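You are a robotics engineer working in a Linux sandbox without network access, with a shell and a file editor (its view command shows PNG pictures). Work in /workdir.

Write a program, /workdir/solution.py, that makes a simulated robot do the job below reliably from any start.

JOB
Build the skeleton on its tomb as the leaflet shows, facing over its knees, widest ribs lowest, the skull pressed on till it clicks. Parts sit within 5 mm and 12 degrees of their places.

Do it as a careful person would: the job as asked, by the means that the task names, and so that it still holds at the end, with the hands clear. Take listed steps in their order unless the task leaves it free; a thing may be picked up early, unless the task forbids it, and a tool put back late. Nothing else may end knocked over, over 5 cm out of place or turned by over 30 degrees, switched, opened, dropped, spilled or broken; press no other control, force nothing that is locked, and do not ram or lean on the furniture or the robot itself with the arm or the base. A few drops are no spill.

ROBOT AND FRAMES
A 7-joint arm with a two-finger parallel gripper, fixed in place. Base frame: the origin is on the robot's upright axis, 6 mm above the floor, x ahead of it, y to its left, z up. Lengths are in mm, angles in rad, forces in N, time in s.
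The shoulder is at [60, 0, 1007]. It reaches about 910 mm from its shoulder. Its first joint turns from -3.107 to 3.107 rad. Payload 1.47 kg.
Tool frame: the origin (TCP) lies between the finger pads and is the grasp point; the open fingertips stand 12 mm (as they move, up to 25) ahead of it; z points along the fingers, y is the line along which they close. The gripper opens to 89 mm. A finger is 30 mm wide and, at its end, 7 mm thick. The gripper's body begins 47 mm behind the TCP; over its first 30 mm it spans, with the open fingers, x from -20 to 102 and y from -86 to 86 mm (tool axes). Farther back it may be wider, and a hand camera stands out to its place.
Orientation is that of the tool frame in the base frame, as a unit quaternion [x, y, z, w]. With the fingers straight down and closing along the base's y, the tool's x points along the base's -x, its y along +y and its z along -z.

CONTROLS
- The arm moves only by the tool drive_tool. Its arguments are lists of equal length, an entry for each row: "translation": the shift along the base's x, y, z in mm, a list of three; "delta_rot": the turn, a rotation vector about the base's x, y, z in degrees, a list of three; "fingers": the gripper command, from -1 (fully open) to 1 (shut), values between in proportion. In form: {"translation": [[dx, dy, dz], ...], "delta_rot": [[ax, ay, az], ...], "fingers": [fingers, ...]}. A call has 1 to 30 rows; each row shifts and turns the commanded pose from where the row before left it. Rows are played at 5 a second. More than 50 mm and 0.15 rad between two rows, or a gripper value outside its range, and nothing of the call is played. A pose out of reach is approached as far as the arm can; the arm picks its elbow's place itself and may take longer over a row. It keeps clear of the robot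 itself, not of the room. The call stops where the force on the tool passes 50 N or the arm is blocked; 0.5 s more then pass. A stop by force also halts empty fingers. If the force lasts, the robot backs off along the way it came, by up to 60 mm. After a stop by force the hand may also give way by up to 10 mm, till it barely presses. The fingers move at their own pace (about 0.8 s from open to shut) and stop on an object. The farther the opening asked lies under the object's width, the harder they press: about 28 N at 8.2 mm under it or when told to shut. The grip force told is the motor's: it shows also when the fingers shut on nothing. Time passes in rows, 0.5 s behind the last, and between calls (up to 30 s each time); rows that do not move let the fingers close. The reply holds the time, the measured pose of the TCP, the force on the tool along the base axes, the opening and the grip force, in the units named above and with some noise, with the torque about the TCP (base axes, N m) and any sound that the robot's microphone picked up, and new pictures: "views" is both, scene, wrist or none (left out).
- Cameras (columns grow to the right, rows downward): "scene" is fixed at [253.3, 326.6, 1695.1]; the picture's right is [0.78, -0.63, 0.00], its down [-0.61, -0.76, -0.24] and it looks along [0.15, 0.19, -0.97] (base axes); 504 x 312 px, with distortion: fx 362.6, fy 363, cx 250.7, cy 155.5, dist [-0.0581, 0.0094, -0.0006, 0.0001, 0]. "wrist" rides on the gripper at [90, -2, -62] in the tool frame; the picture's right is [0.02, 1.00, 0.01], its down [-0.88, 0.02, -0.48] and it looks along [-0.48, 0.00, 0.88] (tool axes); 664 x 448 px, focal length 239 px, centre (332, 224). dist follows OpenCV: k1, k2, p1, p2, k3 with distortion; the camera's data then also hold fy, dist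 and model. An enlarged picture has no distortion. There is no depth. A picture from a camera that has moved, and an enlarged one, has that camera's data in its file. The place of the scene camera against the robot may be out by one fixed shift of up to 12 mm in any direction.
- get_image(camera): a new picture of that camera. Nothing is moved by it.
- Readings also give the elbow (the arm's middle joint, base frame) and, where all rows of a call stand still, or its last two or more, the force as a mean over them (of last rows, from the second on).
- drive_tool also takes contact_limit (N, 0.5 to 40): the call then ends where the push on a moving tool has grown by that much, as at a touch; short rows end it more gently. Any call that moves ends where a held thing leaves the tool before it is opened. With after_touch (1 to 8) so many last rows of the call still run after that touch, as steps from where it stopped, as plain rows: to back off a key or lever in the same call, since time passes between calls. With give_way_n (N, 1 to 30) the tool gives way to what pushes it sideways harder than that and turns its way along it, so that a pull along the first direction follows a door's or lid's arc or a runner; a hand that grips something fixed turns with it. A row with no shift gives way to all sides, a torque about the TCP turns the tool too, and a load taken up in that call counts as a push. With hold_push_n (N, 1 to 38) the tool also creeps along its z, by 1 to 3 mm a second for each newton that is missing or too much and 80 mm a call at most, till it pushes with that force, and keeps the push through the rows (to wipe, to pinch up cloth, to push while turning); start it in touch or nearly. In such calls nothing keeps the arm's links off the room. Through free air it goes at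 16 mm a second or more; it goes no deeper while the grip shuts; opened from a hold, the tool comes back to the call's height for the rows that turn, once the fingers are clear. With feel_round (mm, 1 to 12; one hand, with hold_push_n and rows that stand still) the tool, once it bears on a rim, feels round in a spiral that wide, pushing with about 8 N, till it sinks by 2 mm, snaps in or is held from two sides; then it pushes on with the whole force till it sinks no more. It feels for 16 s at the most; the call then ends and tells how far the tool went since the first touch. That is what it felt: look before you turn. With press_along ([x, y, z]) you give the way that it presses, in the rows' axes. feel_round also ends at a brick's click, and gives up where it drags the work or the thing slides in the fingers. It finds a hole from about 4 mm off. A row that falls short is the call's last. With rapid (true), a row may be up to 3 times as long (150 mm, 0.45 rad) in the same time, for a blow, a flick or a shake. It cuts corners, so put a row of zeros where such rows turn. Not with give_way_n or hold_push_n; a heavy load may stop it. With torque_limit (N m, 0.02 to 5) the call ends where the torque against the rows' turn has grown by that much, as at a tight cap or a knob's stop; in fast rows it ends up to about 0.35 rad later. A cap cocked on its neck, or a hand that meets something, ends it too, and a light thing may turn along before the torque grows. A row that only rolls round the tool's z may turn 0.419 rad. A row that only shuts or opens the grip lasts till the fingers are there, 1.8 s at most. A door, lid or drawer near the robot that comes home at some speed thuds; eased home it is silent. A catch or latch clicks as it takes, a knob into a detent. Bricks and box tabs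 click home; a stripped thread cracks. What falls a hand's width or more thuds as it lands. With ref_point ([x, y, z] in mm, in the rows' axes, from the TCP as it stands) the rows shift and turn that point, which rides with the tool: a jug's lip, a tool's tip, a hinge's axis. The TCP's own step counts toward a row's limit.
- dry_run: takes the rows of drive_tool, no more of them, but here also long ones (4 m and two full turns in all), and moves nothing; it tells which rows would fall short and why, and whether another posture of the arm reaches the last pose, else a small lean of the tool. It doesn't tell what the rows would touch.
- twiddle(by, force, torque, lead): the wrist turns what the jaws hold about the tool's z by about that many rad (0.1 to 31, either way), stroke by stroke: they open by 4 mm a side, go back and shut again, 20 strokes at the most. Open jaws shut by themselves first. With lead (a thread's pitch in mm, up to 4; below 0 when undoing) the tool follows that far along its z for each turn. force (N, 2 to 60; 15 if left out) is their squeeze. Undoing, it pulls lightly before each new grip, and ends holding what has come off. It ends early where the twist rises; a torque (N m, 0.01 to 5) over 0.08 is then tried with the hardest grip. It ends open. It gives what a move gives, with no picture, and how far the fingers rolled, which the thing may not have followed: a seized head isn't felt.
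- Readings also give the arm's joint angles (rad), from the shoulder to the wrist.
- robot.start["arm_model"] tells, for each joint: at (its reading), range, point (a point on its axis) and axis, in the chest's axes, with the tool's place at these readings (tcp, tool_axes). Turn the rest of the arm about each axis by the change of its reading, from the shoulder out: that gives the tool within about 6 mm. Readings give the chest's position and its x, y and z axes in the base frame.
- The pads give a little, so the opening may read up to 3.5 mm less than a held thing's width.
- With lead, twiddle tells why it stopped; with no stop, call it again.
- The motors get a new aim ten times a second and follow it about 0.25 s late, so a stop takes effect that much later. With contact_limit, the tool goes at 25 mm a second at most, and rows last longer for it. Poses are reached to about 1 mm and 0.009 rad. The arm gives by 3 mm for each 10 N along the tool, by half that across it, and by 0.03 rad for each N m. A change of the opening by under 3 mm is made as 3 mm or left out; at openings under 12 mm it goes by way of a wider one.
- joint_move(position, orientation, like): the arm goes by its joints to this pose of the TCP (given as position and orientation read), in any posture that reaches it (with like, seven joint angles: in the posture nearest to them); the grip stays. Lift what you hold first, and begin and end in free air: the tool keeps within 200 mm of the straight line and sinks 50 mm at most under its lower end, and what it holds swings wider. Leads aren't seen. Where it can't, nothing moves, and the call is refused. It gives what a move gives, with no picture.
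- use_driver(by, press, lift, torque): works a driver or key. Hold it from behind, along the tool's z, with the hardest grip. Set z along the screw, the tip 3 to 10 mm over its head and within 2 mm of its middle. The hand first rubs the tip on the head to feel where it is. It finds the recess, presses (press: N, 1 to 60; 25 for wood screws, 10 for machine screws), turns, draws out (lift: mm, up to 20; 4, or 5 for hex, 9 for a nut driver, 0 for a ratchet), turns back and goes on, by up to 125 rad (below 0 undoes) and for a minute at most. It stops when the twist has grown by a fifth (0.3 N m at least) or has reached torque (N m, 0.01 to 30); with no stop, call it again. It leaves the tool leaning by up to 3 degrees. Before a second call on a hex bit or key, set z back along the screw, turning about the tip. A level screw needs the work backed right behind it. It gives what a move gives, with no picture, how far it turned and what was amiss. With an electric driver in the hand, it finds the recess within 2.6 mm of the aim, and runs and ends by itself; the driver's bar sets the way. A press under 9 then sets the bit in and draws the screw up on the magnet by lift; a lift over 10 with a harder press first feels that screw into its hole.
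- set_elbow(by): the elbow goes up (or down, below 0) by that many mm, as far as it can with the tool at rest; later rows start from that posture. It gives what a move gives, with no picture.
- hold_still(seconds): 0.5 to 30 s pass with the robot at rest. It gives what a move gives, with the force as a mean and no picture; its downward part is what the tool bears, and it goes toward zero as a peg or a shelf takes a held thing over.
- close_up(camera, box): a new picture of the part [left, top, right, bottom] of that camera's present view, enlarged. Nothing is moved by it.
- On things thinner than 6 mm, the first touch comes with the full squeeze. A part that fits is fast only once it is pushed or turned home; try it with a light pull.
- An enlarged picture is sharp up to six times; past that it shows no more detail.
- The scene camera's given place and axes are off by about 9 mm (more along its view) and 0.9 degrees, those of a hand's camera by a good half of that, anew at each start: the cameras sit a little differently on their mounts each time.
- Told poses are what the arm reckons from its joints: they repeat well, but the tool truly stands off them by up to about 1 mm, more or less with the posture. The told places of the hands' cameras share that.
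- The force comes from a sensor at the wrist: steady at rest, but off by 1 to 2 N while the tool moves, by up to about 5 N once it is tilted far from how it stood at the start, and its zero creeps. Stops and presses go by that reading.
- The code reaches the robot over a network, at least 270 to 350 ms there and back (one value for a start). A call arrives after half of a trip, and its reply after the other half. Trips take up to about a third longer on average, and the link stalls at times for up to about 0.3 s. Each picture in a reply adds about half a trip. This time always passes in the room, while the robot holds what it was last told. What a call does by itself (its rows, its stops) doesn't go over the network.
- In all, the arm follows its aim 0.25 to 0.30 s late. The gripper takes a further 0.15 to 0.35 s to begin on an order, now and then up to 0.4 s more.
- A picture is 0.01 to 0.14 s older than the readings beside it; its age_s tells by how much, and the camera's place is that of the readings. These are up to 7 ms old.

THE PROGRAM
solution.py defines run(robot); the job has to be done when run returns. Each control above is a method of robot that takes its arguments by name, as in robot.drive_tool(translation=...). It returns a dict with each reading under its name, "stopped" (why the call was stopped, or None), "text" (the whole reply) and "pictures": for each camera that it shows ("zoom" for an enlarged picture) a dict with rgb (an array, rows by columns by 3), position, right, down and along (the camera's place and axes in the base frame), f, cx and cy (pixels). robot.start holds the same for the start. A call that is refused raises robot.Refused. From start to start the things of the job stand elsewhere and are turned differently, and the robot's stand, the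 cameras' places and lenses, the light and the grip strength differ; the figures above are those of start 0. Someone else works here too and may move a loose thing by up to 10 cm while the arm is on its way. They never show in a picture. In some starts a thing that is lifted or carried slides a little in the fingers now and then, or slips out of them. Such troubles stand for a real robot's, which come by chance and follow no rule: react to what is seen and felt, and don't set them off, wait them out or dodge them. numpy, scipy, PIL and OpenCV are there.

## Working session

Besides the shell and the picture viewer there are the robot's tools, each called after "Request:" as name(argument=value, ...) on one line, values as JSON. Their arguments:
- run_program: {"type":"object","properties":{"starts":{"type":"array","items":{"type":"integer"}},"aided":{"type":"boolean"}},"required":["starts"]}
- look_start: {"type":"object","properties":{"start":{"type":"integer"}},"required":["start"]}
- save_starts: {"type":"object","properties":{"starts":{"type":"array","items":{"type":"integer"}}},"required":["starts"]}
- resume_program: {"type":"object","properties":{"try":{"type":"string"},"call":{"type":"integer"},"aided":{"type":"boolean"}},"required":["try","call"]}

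Start 0 reads:
time: 0.0
position: [429.5, 146.6, 1041.9]
orientation: [0.0, 1.0, 0.0, 0.0]
force: [0.0, 0.0, 0.0]
wrist_torque: [0.0, 0.0, 0.0]
opening: 88.9
gripper_force: 0.0
joint angles: [1.527, -0.522, -0.922, 2.091, -0.415, 1.401, -2.393]
elbow: [96.9, -120.0, 1277.1]
chest position: [0.0, 0.1, 1007.0]
chest axes: [[1.0, -0.0002, 0.0], [0.0002, 1.0, 0.0], [0.0, 0.0, 1.0]]
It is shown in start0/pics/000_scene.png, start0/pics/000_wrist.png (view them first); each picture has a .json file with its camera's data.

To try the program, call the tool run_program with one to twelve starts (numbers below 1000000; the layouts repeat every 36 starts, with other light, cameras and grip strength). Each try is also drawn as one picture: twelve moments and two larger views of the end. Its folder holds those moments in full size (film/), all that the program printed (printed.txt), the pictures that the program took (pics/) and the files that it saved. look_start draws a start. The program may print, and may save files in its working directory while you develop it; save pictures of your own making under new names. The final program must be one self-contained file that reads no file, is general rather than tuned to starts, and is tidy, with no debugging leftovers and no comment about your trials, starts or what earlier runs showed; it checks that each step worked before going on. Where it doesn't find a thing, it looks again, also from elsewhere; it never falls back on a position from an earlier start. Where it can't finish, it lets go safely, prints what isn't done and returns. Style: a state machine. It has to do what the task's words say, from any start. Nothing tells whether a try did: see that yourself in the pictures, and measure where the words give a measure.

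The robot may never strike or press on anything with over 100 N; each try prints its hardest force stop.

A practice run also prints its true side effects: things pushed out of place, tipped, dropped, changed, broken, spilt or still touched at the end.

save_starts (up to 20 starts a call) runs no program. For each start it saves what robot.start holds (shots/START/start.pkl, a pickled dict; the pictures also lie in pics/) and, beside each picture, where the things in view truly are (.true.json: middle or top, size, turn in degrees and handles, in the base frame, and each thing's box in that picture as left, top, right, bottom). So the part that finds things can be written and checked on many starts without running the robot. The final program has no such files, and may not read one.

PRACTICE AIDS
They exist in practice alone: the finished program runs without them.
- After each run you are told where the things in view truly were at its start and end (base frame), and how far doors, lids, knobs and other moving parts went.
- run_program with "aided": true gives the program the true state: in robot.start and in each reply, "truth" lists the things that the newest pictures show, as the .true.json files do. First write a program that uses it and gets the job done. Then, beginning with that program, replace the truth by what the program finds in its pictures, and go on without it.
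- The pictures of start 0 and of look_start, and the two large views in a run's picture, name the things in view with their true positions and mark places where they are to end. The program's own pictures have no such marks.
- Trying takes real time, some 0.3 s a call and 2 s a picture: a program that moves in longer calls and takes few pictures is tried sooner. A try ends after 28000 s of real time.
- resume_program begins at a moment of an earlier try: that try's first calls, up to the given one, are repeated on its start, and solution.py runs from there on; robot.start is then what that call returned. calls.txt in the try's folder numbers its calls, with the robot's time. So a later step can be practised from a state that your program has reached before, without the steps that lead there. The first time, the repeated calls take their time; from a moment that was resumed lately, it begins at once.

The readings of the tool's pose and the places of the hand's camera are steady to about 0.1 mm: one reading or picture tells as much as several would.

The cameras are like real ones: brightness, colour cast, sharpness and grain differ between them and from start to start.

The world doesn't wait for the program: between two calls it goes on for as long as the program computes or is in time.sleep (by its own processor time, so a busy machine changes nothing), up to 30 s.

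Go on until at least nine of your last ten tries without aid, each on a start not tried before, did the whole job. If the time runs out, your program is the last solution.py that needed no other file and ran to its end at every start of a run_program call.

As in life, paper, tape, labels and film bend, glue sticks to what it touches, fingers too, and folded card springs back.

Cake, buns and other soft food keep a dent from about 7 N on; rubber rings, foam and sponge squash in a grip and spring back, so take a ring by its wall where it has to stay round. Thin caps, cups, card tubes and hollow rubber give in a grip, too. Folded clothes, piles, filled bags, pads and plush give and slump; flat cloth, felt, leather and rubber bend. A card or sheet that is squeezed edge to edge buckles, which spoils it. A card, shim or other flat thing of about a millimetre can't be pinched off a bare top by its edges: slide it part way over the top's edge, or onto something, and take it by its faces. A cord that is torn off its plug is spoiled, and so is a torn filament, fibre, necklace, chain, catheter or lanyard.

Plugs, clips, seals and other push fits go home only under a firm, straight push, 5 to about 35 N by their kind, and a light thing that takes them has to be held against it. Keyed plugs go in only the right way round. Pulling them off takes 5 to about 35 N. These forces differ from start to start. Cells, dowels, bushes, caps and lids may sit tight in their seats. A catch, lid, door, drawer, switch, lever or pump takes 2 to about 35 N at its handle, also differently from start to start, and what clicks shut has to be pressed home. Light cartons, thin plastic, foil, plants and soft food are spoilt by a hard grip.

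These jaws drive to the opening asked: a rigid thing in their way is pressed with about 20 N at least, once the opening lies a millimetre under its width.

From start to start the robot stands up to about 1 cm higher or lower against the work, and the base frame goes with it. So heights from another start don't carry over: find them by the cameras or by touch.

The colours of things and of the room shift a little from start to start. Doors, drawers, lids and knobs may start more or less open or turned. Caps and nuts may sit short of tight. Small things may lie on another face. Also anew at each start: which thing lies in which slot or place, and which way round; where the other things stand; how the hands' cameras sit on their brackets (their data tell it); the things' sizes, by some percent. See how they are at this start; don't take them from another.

```bash
cd /workdir; ls -laR . | head -50; cat start0/pics/*.json; nproc; python3 -c "import cv2, scipy, numpy; print(cv2.__version__, scipy.__version__, numpy.__version__)"; python3 --version; pip list 2>/dev/null
```

```text
.:
total 16
drwxr-xr-x  4 agent agent 4096 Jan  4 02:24 .
drwxr-xr-x 22 root  root  4096 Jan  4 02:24 ..
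drwxr-xr-x  2 agent agent 4096 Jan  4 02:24 pics
drwxr-xr-x  3 agent agent 4096 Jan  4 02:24 start0

./pics:
total 8
drwxr-xr-x 2 agent agent 4096 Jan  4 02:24 .
drwxr-xr-x 4 agent agent 4096 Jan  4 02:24 ..

./start0:
total 12
drwxr-xr-x 3 agent agent 4096 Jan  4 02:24 .
drwxr-xr-x 4 agent agent 4096 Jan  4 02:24 ..
drwxr-xr-x 2 agent agent 4096 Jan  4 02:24 pics

./start0/pics:
total 664
drwxr-xr-x 2 agent agent   4096 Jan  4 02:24 .
drwxr-xr-x 3 agent agent   4096 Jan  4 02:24 ..
-rw-r--r-- 1 agent agent    274 Jan  1  1970 000_scene.json
-rw-r--r-- 1 agent agent 243835 Jan  1  1970 000_scene.png
-rw-r--r-- 1 agent agent    196 Jan  1  1970 000_wrist.json
-rw-r--r-- 1 agent agent 414163 Jan  1  1970 000_wrist.png
{"position": [253.3, 326.6, 1695.1], "right": [0.7795, -0.6264, 0.0], "down": [-0.6076, -0.7562, -0.2427], "along": [0.152, 0.1892, -0.9701], "f": 362.6, "cx": 250.7, "cy": 155.5, "fy": 363.0, "dist": [-0.0581, 0.0094, -0.0006, 0.0001, 0], "model": "radial", "age_s": 0.061}{"position": [340.8, 144.4, 1104.0], "right": [-0.017, 0.9998, -0.0072], "down": [0.8784, 0.0184, 0.4776], "along": [0.4777, 0.0017, -0.8786], "f": 238.7, "cx": 332.0, "cy": 224.0, "age_s": 0.045}2
4.12.0 1.16.1 2.3.5
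Python 3.13.15
```

View /workdir/start0/pics/000_scene.png

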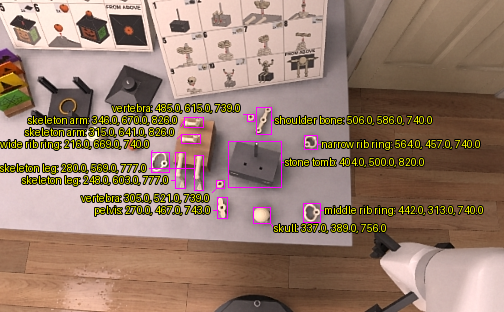

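View /workdir/start0/pics/000_wrist.png

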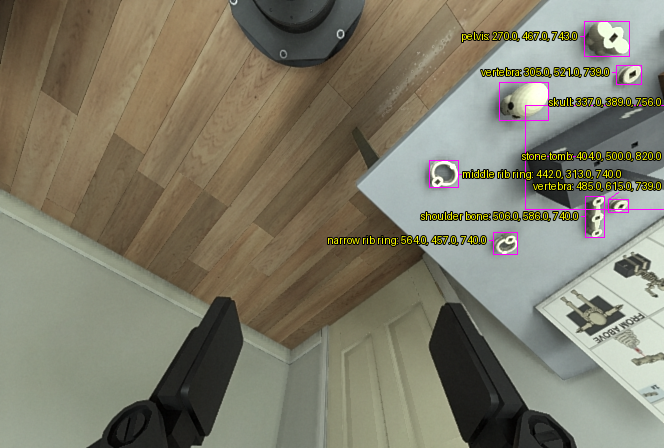

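Request:
save_starts(starts=[0,1,2,3,4,5,6,7,8,9,10,11])

```text
shots/0: start.pkl, pics/000_scene.true.json, pics/000_wrist.true.json
shots/1: start.pkl, pics/000_scene.true.json, pics/000_wrist.true.json
shots/2: start.pkl, pics/000_scene.true.json, pics/000_wrist.true.json
shots/3: start.pkl, pics/000_scene.true.json, pics/000_wrist.true.json
shots/4: start.pkl, pics/000_scene.true.json, pics/000_wrist.true.json
shots/5: start.pkl, pics/000_scene.true.json, pics/000_wrist.true.json
shots/6: start.pkl, pics/000_scene.true.json, pics/000_wrist.true.json
shots/7: start.pkl, pics/000_scene.true.json, pics/000_wrist.true.json
shots/8: start.pkl, pics/000_scene.true.json, pics/000_wrist.true.json
shots/9: start.pkl, pics/000_scene.true.json, pics/000_wrist.true.json
shots/10: start.pkl, pics/000_scene.true.json, pics/000_wrist.true.json
shots/11: start.pkl, pics/000_scene.true.json, pics/000_wrist.true.json
```

Request:
look_start(start=1)

```text
time: 0.0
position: [223.2, 383.9, 1086.6]
orientation: [0.0, 1.0, 0.0, 0.0]
force: [0.0, 0.0, 0.0]
wrist_torque: [0.0, 0.0, 0.0]
opening: 88.7
gripper_force: 0.1
joint angles: [1.162, -0.208, 0.007, 1.918, 0.002, 1.429, -1.974]
elbow: [56.2, -8.1, 1305.1]
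chest position: [-0.2, 0.1, 1007.0]
chest axes: [[1.0, -0.0002, 0.0], [0.0002, 1.0, 0.0], [0.0, 0.0, 1.0]]
pictures: runs/002_start1/pics/000_scene.png, runs/002_start1/pics/000_wrist.png
```

```bash
cd /workdir; ls -R shots/0; cat shots/0/pics/000_scene.true.json; echo; python3 -c "
import pickle
d=pickle.load(open('shots/0/start.pkl','rb'))
for k,v in d.items():
    if k=='pictures':
        for c,p in v.items(): print(c,{a:(b if a!='rgb' else b.shape) for a,b in p.items()})
    else: print(k,v)
"
```

```text
shots/0:
pics
start.pkl

shots/0/pics:
000_scene.json
000_scene.png
000_scene.true.json
000_wrist.json
000_wrist.png
000_wrist.true.json
{"time_s": 0.0, "things": [{"name": "stone tomb", "centre": [404.0, 500.0, 820.0], "size": [116.0, 77.0, 172.0], "yaw": -55.0, "tilt": 0, "foot_top_z": [734.0, 906.0], "box": [228, 141, 281, 187]}, {"name": "pelvis", "centre": [270.0, 467.0, 743.0], "size": [56.0, 21.0, 19.0], "yaw": -118.0, "tilt": 0, "foot_top_z": [734.0, 753.0], "box": [217, 197, 227, 218]}, {"name": "vertebra", "centre": [485.0, 615.0, 739.0], "size": [20.0, 20.0, 11.0], "yaw": -90.0, "tilt": 0, "foot_top_z": [734.0, 744.0], "box": [247, 114, 254, 121]}, {"name": "vertebra", "centre": [305.0, 521.0, 739.0], "size": [20.0, 20.0, 11.0], "yaw": -53.0, "tilt": 0, "foot_top_z": [734.0, 744.0], "box": [216, 180, 224, 188]}, {"name": "wide rib ring", "centre": [216.0, 669.0, 740.0], "size": [55.0, 45.0, 14.0], "yaw": -150.0, "tilt": 0, "foot_top_z": [734.0, 747.0], "box": [151, 152, 169, 172]}, {"name": "middle rib ring", "centre": [442.0, 313.0, 740.0], "size": [46.0, 42.0, 14.0], "yaw": -125.0, "tilt": 0, "foot_top_z": [734.0, 747.0], "box": [303, 203, 320, 222]}, {"name": "narrow rib ring", "centre": [564.0, 457.0, 740.0], "size": [36.0, 39.0, 14.0], "yaw": 90.0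, "tilt": 0, "foot_top_z": [734.0, 747.0], "box": [304, 135, 317, 149]}, {"name": "shoulder bone", "centre": [506.0, 586.0, 740.0], "size": [81.0, 17.0, 13.0], "yaw": 27.0, "tilt": 0, "foot_top_z": [734.0, 746.0], "box": [256, 107, 271, 134]}, {"name": "skeleton leg", "centre": [248.0, 603.0, 777.0], "size": [16.0, 82.0, 76.0], "yaw": -46.0, "tilt": 3, "foot_top_z": [736.0, 817.0], "box": [175, 152, 185, 188]}, {"name": "skeleton arm", "centre": [315.0, 641.0, 826.0], "size": [54.0, 15.0, 77.0], "yaw": -46.0, "tilt": 3, "foot_top_z": [786.0, 866.0], "box": [181, 134, 200, 143]}, {"name": "skeleton leg", "centre": [280.0, 569.0, 777.0], "size": [16.0, 82.0, 76.0], "yaw": -46.0, "tilt": 3, "foot_top_z": [736.0, 817.0], "box": [194, 155, 203, 190]}, {"name": "skeleton arm", "centre": [346.0, 670.0, 826.0], "size": [54.0, 15.0, 77.0], "yaw": -46.0, "tilt": 3, "foot_top_z": [786.0, 866.0], "box": [184, 117, 203, 127]}, {"name": "skull", "centre": [337.0, 389.0, 756.0], "size": [39.0, 42.0, 44.0], "yaw": 44.0, "tilt": 0, "foot_top_z": [734.0, 778.0], "box": [253, 207, 270, 223]}]}
stopped None
text time: 0.0
position: [429.5, 146.6, 1041.9]
orientation: [0.0, 1.0, 0.0, 0.0]
force: [0.0, 0.0, 0.0]
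wrist_torque: [0.0, 0.0, 0.0]
opening: 88.9
gripper_force: 0.0
joint angles: [1.527, -0.522, -0.922, 2.091, -0.415, 1.401, -2.393]
elbow: [96.9, -120.0, 1277.1]
chest position: [0.0, 0.1, 1007.0]
chest axes: [[1.0, -0.0002, 0.0], [0.0002, 1.0, 0.0], [0.0, 0.0, 1.0]]
time 0.0
position [429.5, 146.6, 1041.9]
orientation [0.0, 1.0, 0.0, 0.0]
force [0.0, 0.0, 0.0]
wrist_torque [0.0, 0.0, 0.0]
opening 88.9
gripper_force 0.0
joint angles [1.527, -0.522, -0.922, 2.091, -0.415, 1.401, -2.393]
elbow [96.9, -120.0, 1277.1]
chest position [0.0, 0.1, 1007.0]
chest axes [[1.0, -0.0002, 0.0], [0.0002, 1.0, 0.0], [0.0, 0.0, 1.0]]
scene {'position': array([ 253.3,  326.6, 1695.1]), 'right': array([ 0.7795, -0.6264,  0.    ]), 'down': array([-0.6076, -0.7562, -0.2427]), 'along': array([ 0.152 ,  0.1892, -0.9701]), 'f': 362.6, 'cx': 250.7, 'cy': 155.5, 'fy': 363.0, 'dist': array([-0.0581,  0.0094, -0.0006,  0.0001,  0.    ]), 'model': 'radial', 'age_s': 0.061, 'rgb': (312, 504, 3)}
wrist {'position': array([ 340.8,  144.4, 1104. ]), 'right': array([-0.017 ,  0.9998, -0.0072]), 'down': array([0.8784, 0.0184, 0.4776]), 'along': array([ 0.4777,  0.0017, -0.8786]), 'f': 238.7, 'cx': 332.0, 'cy': 224.0, 'age_s': 0.045, 'rgb': (448, 664, 3)}
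arm_model {'at': [1.52664, -0.52133, -0.92188, 2.09056, -0.41469, 1.40063, -2.3925], 'range': [[-3.05433, 3.05433], [-2.02458, 2.05949], [-3.05433, 3.05433], [-0.05236, 3.15905], [-3.05433, 3.05433], [-1.65806, 3.10669], [-3.05433, 3.05433]], 'point': [[60.0, 0.0, 0.0], [60.0, 0.0, 0.0], [53.6, -145.8, 254.1], [96.6, -120.2, 269.9], [373.9, 95.0, 281.7], [373.9, 95.0, 281.7], [429.5, 146.7, 184.7]], 'axis': [[0.0, 0.0, 1.0], [-0.999, 0.0441, 0.0], [-0.022, -0.4976, 0.8671], [-0.5732, 0.7169, 0.3969], [0.7219, 0.671, -0.1695], [-0.6809, 0.7324, -0.0003], [0.0001, -0.0003, -1.0]], 'slides': [False, False, False, False, False, False, False], 'tcp': [429.5, 146.6, 34.9], 'tool_axes': [[-1.0, 0.0002, -0.0001], [0.0002, 1.0, -0.0003], [0.0001, -0.0003, -1.0]]}
```

View /workdir/runs/002_start1/pics/000_scene.png

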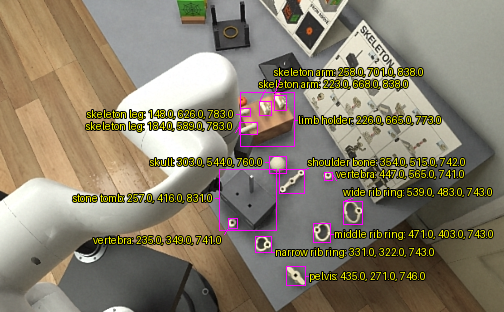

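View /workdir/runs/002_start1/pics/000_wrist.png

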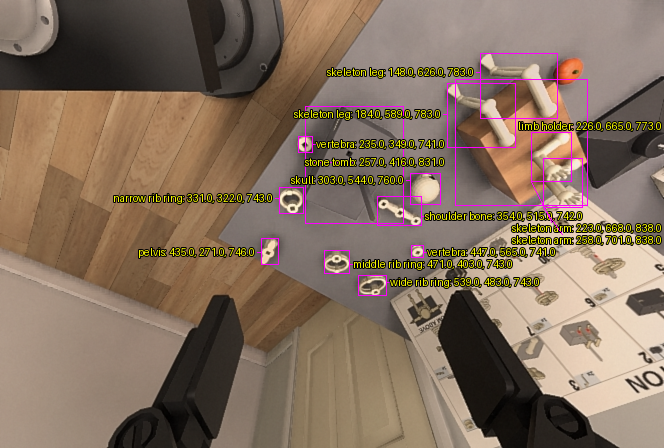

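```bash
cd /workdir; mkdir -p tmp; cat > mont.py <<'E'
import sys,cv2,numpy as np
def mont(ims,cols,out,scale=1):
    ims=[cv2.imread(i) if isinstance(i,str) else i for i in ims]
    if scale!=1: ims=[cv2.resize(i,None,fx=scale,fy=scale,interpolation=cv2.INTER_AREA if scale<1 else cv2.INTER_CUBIC) for i in ims]
    h=max(i.shape[0] for i in ims);w=max(i.shape[1] for i in ims)
    rows=(len(ims)+cols-1)//cols
    M=np.zeros((rows*h,cols*w,3),np.uint8)
    for k,i in enumerate(ims):
        M[k//cols*h:k//cols*h+i.shape[0],k%cols*w:k%cols*w+i.shape[1]]=i
    cv2.imwrite(out,M)
if __name__=='__main__':
    mont(sys.argv[4:],int(sys.argv[2]),sys.argv[1],float(sys.argv[3]))
E
python3 mont.py tmp/m.png 3 1 $(for i in 0 1 2 3 4 5 6 7 8 9 10 11; do echo shots/$i/pics/000_scene.png; done)
python3 - <<'E'
import json,pickle
for s in range(12):
    d=pickle.load(open(f'/workdir/shots/{s}/start.pkl','rb'))
    print('==',s,d['position'],d['orientation'],d['pictures']['scene']['position'],d['pictures']['scene']['along'],d['pictures']['scene']['f'],d['pictures']['wrist']['f'])
    T={}
    for c in('scene','wrist'):
        for t in json.load(open(f'/workdir/shots/{s}/pics/000_{c}.true.json'))['things']:
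            T[(t['name'],tuple(t['centre']))]=t
    for t in T.values(): print('  ',{k:v for k,v in t.items() if k!='box'}.values())
    if s>=3: break
E
```

```text
== 0 [429.5, 146.6, 1041.9] [0.0, 1.0, 0.0, 0.0] [ 253.3  326.6 1695.1] [ 0.152   0.1892 -0.9701] 362.6 238.7
   dict_values(['stone tomb', [404.0, 500.0, 820.0], [116.0, 77.0, 172.0], -55.0, 0, [734.0, 906.0]])
   dict_values(['pelvis', [270.0, 467.0, 743.0], [56.0, 21.0, 19.0], -118.0, 0, [734.0, 753.0]])
   dict_values(['vertebra', [485.0, 615.0, 739.0], [20.0, 20.0, 11.0], -90.0, 0, [734.0, 744.0]])
   dict_values(['vertebra', [305.0, 521.0, 739.0], [20.0, 20.0, 11.0], -53.0, 0, [734.0, 744.0]])
   dict_values(['wide rib ring', [216.0, 669.0, 740.0], [55.0, 45.0, 14.0], -150.0, 0, [734.0, 747.0]])
   dict_values(['middle rib ring', [442.0, 313.0, 740.0], [46.0, 42.0, 14.0], -125.0, 0, [734.0, 747.0]])
   dict_values(['narrow rib ring', [564.0, 457.0, 740.0], [36.0, 39.0, 14.0], 90.0, 0, [734.0, 747.0]])
   dict_values(['shoulder bone', [506.0, 586.0, 740.0], [81.0, 17.0, 13.0], 27.0, 0, [734.0, 746.0]])
   dict_values(['skeleton leg', [248.0, 603.0, 777.0], [16.0, 82.0, 76.0], -46.0, 3, [736.0, 817.0]])
   dict_values(['skeleton arm', [315.0, 641.0, 826.0], [54.0, 15.0, 77.0], -46.0, 3, [786.0, 866.0]])
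   dict_values(['skeleton leg', [280.0, 569.0, 777.0], [16.0, 82.0, 76.0], -46.0, 3, [736.0, 817.0]])
   dict_values(['skeleton arm', [346.0, 670.0, 826.0], [54.0, 15.0, 77.0], -46.0, 3, [786.0, 866.0]])
   dict_values(['skull', [337.0, 389.0, 756.0], [39.0, 42.0, 44.0], 44.0, 0, [734.0, 778.0]])
== 1 [223.2, 383.9, 1086.6] [0.0, 1.0, 0.0, 0.0] [ 355.2  150.1 1707. ] [-0.1294  0.3677 -0.9209] 364.4 257.1
   dict_values(['stone tomb', [257.0, 416.0, 831.0], [129.0, 86.0, 192.0], -26.0, 0, [735.0, 928.0]])
   dict_values(['pelvis', [435.0, 271.0, 746.0], [62.0, 23.0, 22.0], 153.0, 0, [735.0, 757.0]])
   dict_values(['vertebra', [447.0, 565.0, 741.0], [22.0, 22.0, 12.0], -20.0, 0, [735.0, 747.0]])
   dict_values(['vertebra', [235.0, 349.0, 741.0], [22.0, 22.0, 12.0], 122.0, 0, [735.0, 747.0]])
   dict_values(['wide rib ring', [539.0, 483.0, 743.0], [62.0, 50.0, 15.0], -63.0, 0, [735.0, 750.0]])
   dict_values(['middle rib ring', [471.0, 403.0, 743.0], [51.0, 47.0, 15.0], 92.0, 0, [735.0, 750.0]])
   dict_values(['narrow rib ring', [331.0, 322.0, 743.0], [40.0, 44.0, 15.0], -84.0, 0, [735.0, 750.0]])
   dict_values(['shoulder bone', [354.0, 515.0, 742.0], [91.0, 19.0, 14.0], 61.0, 0, [735.0, 749.0]])
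   dict_values(['skeleton leg', [148.0, 626.0, 783.0], [17.0, 91.0, 85.0], -46.0, 3, [738.0, 828.0]])
   dict_values(['skeleton arm', [223.0, 668.0, 838.0], [60.0, 16.0, 86.0], -46.0, 3, [793.0, 883.0]])
   dict_values(['skeleton leg', [184.0, 589.0, 783.0], [17.0, 91.0, 85.0], -46.0, 3, [738.0, 828.0]])
   dict_values(['skeleton arm', [258.0, 701.0, 838.0], [60.0, 16.0, 86.0], -46.0, 3, [793.0, 883.0]])
   dict_values(['skull', [303.0, 544.0, 760.0], [44.0, 47.0, 49.0], -134.0, 0, [735.0, 785.0]])
   dict_values(['limb holder', [226.0, 665.0, 773.0], [97.0, 135.0, 75.0], -46.0, 0, [735.0, 811.0]])
== 2 [224.1, 353.5, 1094.2] [0.0, 1.0, 0.0, 0.0] [ 384.1  -89.4 2034.1] [ 0.0828  0.2993 -0.9506] 422.7 223.8
   dict_values(['stone tomb', [643.0, 305.0, 822.0], [124.0, 83.0, 184.0], 115.0, 0, [730.0, 914.0]])
   dict_values(['pelvis', [322.0, 293.0, 740.0], [60.0, 22.0, 21.0], -85.0, 0, [730.0, 751.0]])
   dict_values(['vertebra', [378.0, 208.0, 736.0], [21.0, 21.0, 11.0], -139.0, 0, [730.0, 741.0]])
   dict_values(['vertebra', [484.0, 290.0, 736.0], [21.0, 21.0, 11.0], 13.0, 0, [730.0, 741.0]])
   dict_values(['wide rib ring', [481.0, 104.0, 737.0], [59.0, 48.0, 14.0], -108.0, 0, [730.0, 745.0]])
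   dict_values(['middle rib ring', [553.0, 173.0, 737.0], [49.0, 45.0, 14.0], 52.0, 0, [730.0, 745.0]])
   dict_values(['narrow rib ring', [423.0, 180.0, 737.0], [39.0, 42.0, 14.0], 141.0, 0, [730.0, 745.0]])
   dict_values(['shoulder bone', [706.0, 233.0, 737.0], [87.0, 18.0, 13.0], -156.0, 0, [730.0, 744.0]])
   dict_values(['skeleton leg', [307.0, 410.0, 776.0], [17.0, 87.0, 81.0], -31.0, 3, [733.0, 819.0]])
   dict_values(['skeleton arm', [365.0, 468.0, 829.0], [57.0, 16.0, 83.0], -31.0, 3, [786.0, 872.0]])
   dict_values(['skeleton leg', [349.0, 385.0, 776.0], [17.0, 87.0, 81.0], -31.0, 3, [733.0, 819.0]])
   dict_values(['skeleton arm', [388.0, 507.0, 829.0], [57.0, 16.0, 83.0], -31.0, 3, [786.0, 872.0]])
   dict_values(['skull', [411.0, 334.0, 754.0], [42.0, 45.0, 47.0], -155.0, 0, [730.0, 777.0]])
   dict_values(['limb holder', [368.0, 466.0, 766.0], [93.0, 129.0, 72.0], -31.0, 0, [730.0, 802.0]])
   dict_values(['pumpkin knob', [337.0, 606.0, 745.0], [32.0, 32.0, 30.0], 147.0, 0, [730.0, 760.0]])
== 3 [428.7, 174.7, 1070.9] [0.001, 1.0, 0.001, 0.001] [ 188.2  195.9 1712.5] [ 0.0874  0.1592 -0.9834] 312.1 252.3
   dict_values(['stone tomb', [284.0, 417.0, 825.0], [119.0, 80.0, 178.0], -58.0, 0, [736.0, 914.0]])
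   dict_values(['pelvis', [408.0, 513.0, 746.0], [58.0, 21.0, 20.0], -96.0, 0, [736.0, 756.0]])
   dict_values(['vertebra', [477.0, 409.0, 742.0], [21.0, 21.0, 11.0], -109.0, 0, [736.0, 747.0]])
   dict_values(['vertebra', [299.0, 252.0, 742.0], [21.0, 21.0, 11.0], 137.0, 0, [736.0, 747.0]])
   dict_values(['wide rib ring', [528.0, 339.0, 743.0], [57.0, 46.0, 14.0], 163.0, 0, [736.0, 750.0]])
   dict_values(['middle rib ring', [359.0, 538.0, 743.0], [47.0, 43.0, 14.0], 35.0, 0, [736.0, 750.0]])
   dict_values(['narrow rib ring', [180.0, 327.0, 743.0], [37.0, 40.0, 14.0], 127.0, 0, [736.0, 750.0]])
   dict_values(['shoulder bone', [399.0, 283.0, 743.0], [84.0, 18.0, 13.0], 172.0, 0, [736.0, 749.0]])
   dict_values(['skeleton leg', [189.0, 527.0, 781.0], [16.0, 84.0, 78.0], -34.0, 3, [739.0, 822.0]])
   dict_values(['skeleton arm', [249.0, 580.0, 831.0], [55.0, 15.0, 80.0], -34.0, 3, [790.0, 873.0]])
   dict_values(['skeleton leg', [229.0, 501.0, 781.0], [16.0, 84.0, 78.0], -34.0, 3, [739.0, 822.0]])
   dict_values(['skeleton arm', [273.0, 616.0, 831.0], [55.0, 15.0, 80.0], -34.0, 3, [790.0, 873.0]])
   dict_values(['skull', [138.0, 437.0, 759.0], [41.0, 44.0, 46.0], -166.0, 0, [736.0, 782.0]])
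```

View /workdir/tmp/m.png

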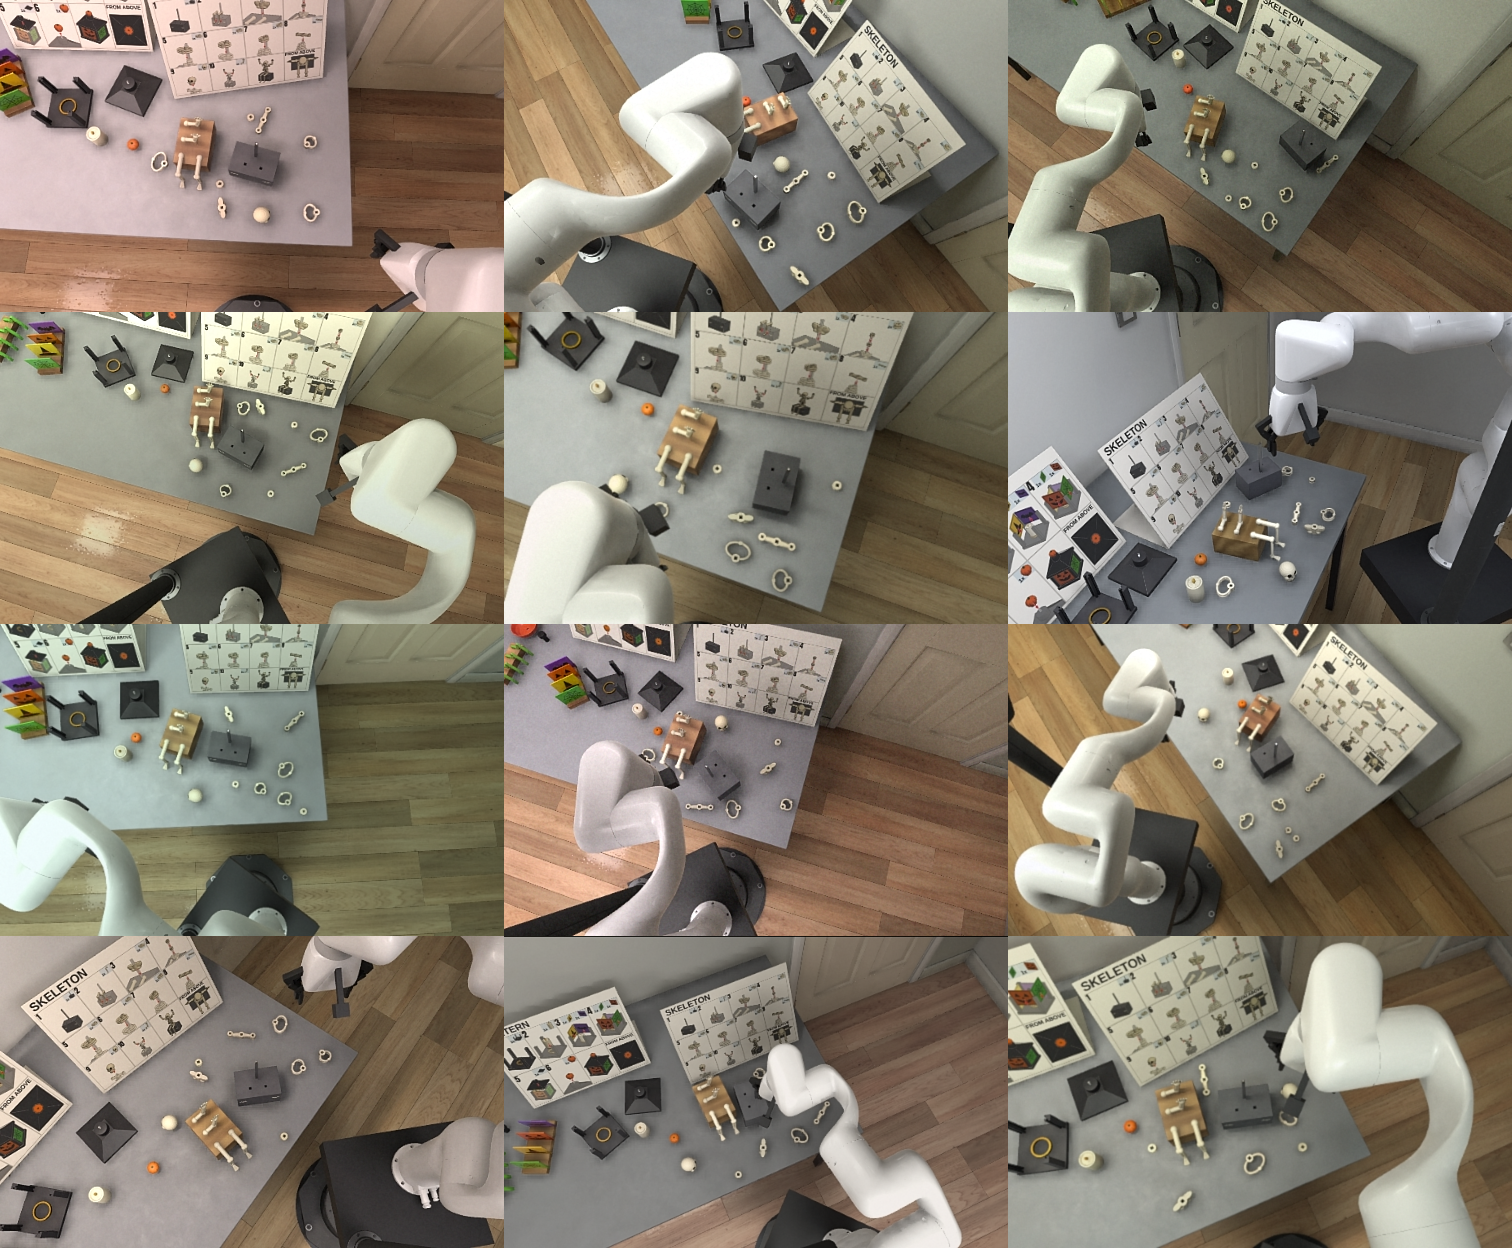

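Request:
save_starts(starts=[12,13,14,15,16,17,18,19,20,21,22,23])

```text
shots/12: start.pkl, pics/000_scene.true.json, pics/000_wrist.true.json
shots/13: start.pkl, pics/000_scene.true.json, pics/000_wrist.true.json
shots/14: start.pkl, pics/000_scene.true.json, pics/000_wrist.true.json
shots/15: start.pkl, pics/000_scene.true.json, pics/000_wrist.true.json
shots/16: start.pkl, pics/000_scene.true.json, pics/000_wrist.true.json
shots/17: start.pkl, pics/000_scene.true.json, pics/000_wrist.true.json
shots/18: start.pkl, pics/000_scene.true.json, pics/000_wrist.true.json
shots/19: start.pkl, pics/000_scene.true.json, pics/000_wrist.true.json
shots/20: start.pkl, pics/000_scene.true.json, pics/000_wrist.true.json
shots/21: start.pkl, pics/000_scene.true.json, pics/000_wrist.true.json
shots/22: start.pkl, pics/000_scene.true.json, pics/000_wrist.true.json
shots/23: start.pkl, pics/000_scene.true.json, pics/000_wrist.true.json
```

```bash
cd /workdir; cat > solution.py <<'E'
import numpy as np
def run(robot):
    for box in ([225,5,385,135],[228,5,308,75],[290,35,380,105],[225,45,305,115],[280,75,360,140]):
        r=robot.close_up(camera='scene',box=box)
        print(r['text'],{k:(v if k!='rgb' else v.shape) for k,v in r['pictures']['zoom'].items()})
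E
```

```text
(no output)
```

Request:
run_program(starts=[2])

```text
start 2: the program ran to its end; ended at 3 s after 5 calls; force stops 0; side effects: none; picture: runs/004_start2/film.png
truly, at the start (base frame, mm): stone tomb middle [643.0, 305.0, 822.0], turned 115.0 degrees; pelvis middle [322.0, 293.0, 740.0], turned -85.0 degrees; vertebra middle [378.0, 208.0, 736.0], turned -139.0 degrees; vertebra middle [484.0, 290.0, 736.0], turned 13.0 degrees; wide rib ring middle [481.0, 104.0, 737.0], turned -108.0 degrees; middle rib ring middle [553.0, 173.0, 737.0], turned 52.0 degrees; narrow rib ring middle [423.0, 180.0, 737.0], turned 141.0 degrees; shoulder bone middle [706.0, 233.0, 737.0], turned -156.0 degrees; skeleton leg middle [307.0, 410.0, 776.0], turned -31.0 degrees; skeleton arm middle [365.0, 468.0, 829.0], turned -31.0 degrees; skeleton leg middle [349.0, 385.0, 776.0], turned -31.0 degrees; skeleton arm middle [388.0, 507.0, 829.0], turned -31.0 degrees; skull middle [411.0, 334.0, 754.0], turned -155.0 degrees; limb holder middle [368.0, 466.0, 766.0], turned -31.0 degrees; pumpkin knob middle [337.0, 606.0, 745.0], turned 147.0 degrees
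truly, at the end (base frame, mm): stone tomb middle [643.0, 305.0, 822.0], turned 115.0 degrees; pelvis middle [322.0, 293.0, 740.0], turned -85.0 degrees; vertebra middle [378.0, 208.0, 736.0], turned -139.0 degrees; vertebra middle [484.0, 290.0, 736.0], turned 13.0 degrees; wide rib ring middle [481.0, 104.0, 737.0], turned -108.0 degrees; middle rib ring middle [553.0, 173.0, 737.0], turned 52.0 degrees; narrow rib ring middle [423.0, 180.0, 737.0], turned 141.0 degrees; shoulder bone middle [706.0, 233.0, 737.0], turned -156.0 degrees; skeleton leg middle [307.0, 410.0, 776.0], turned -31.0 degrees; skeleton arm middle [365.0, 468.0, 829.0], turned -31.0 degrees; skeleton leg middle [349.0, 385.0, 776.0], turned -31.0 degrees; skeleton arm middle [388.0, 507.0, 829.0], turned -31.0 degrees; skull middle [411.0, 334.0, 754.0], turned -155.0 degrees; limb holder middle [368.0, 466.0, 766.0], turned -31.0 degrees; pumpkin knob middle [337.0, 606.0, 745.0], turned 147.0 degrees
2.40 times; it has an f, cx and cy of its own {'position': array([ 384.1,  -89.4, 2034.1]), 'right': array([ 0.9638, -0.2668,  0.    ]), 'down': array([-0.2536, -0.9161, -0.3106]), 'along': array([ 0.0828,  0.2993, -0.9506]), 'f': 1016.1, 'cx': 124.3, 'cy': 384.4, 'age_s': 0.107, 'rgb': (313, 504, 3)}
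4.46 times; it has an f, cx and cy of its own {'position': array([ 384.1,  -89.4, 2034.1]), 'right': array([ 0.9638, -0.2668,  0.    ]), 'down': array([-0.2536, -0.9161, -0.3106]), 'along': array([ 0.0828,  0.2993, -0.9506]), 'f': 1884.8, 'cx': 179.7, 'cy': 713.2, 'age_s': 0.1, 'rgb': (313, 504, 3)}
4.46 times; it has an f, cx and cy of its own {'position': array([ 384.1,  -89.4, 2034.1]), 'right': array([ 0.9638, -0.2668,  0.    ]), 'down': array([-0.2536, -0.9161, -0.3106]), 'along': array([ 0.0828,  0.2993, -0.9506]), 'f': 1887.0, 'cx': -119.2, 'cy': 579.7, 'age_s': 0.104, 'rgb': (313, 504, 3)}
4.46 times; it has an f, cx and cy of its own {'position': array([ 384.1,  -89.4, 2034.1]), 'right': array([ 0.9638, -0.2668,  0.    ]), 'down': array([-0.2536, -0.9161, -0.3106]), 'along': array([ 0.0828,  0.2993, -0.9506]), 'f': 1884.8, 'cx': 193.0, 'cy': 534.8, 'age_s': 0.097, 'rgb': (313, 504, 3)}
4.81 times; it has an f, cx and cy of its own {'position': array([ 384.1,  -89.4, 2034.1]), 'right': array([ 0.9638, -0.2668,  0.    ]), 'down': array([-0.2536, -0.9161, -0.3106]), 'along': array([ 0.0828,  0.2993, -0.9506]), 'f': 2034.9, 'cx': -76.2, 'cy': 432.5, 'age_s': 0.09, 'rgb': (313, 504, 3)}
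```

```bash
cd /workdir; ls -R runs/004_start2; cat runs/004_start2/calls.txt; python3 mont.py tmp/m.png 2 1.5 runs/004_start2/pics/*zoom*.png
```

```text
runs/004_start2:
calls.txt
film
film.png
pics
printed.txt
solution.py

runs/004_start2/film:
00_0s.png
01_0s.png
02_0s.png
03_0s.png
04_0s.png
05_0s.png
06_3s.png
07_3s.png
08_3s.png
09_3s.png
10_3s.png
11_3s.png

runs/004_start2/pics:
000_scene.json
000_scene.png
000_wrist.json
000_wrist.png
001_zoom.json
001_zoom.png
002_zoom.json
002_zoom.png
003_zoom.json
003_zoom.png
004_zoom.json
004_zoom.png
005_zoom.json
005_zoom.png
1 0.2 s close_up
2 0.6 s close_up
3 1.2 s close_up
4 1.7 s close_up
5 2.1 s close_up
```

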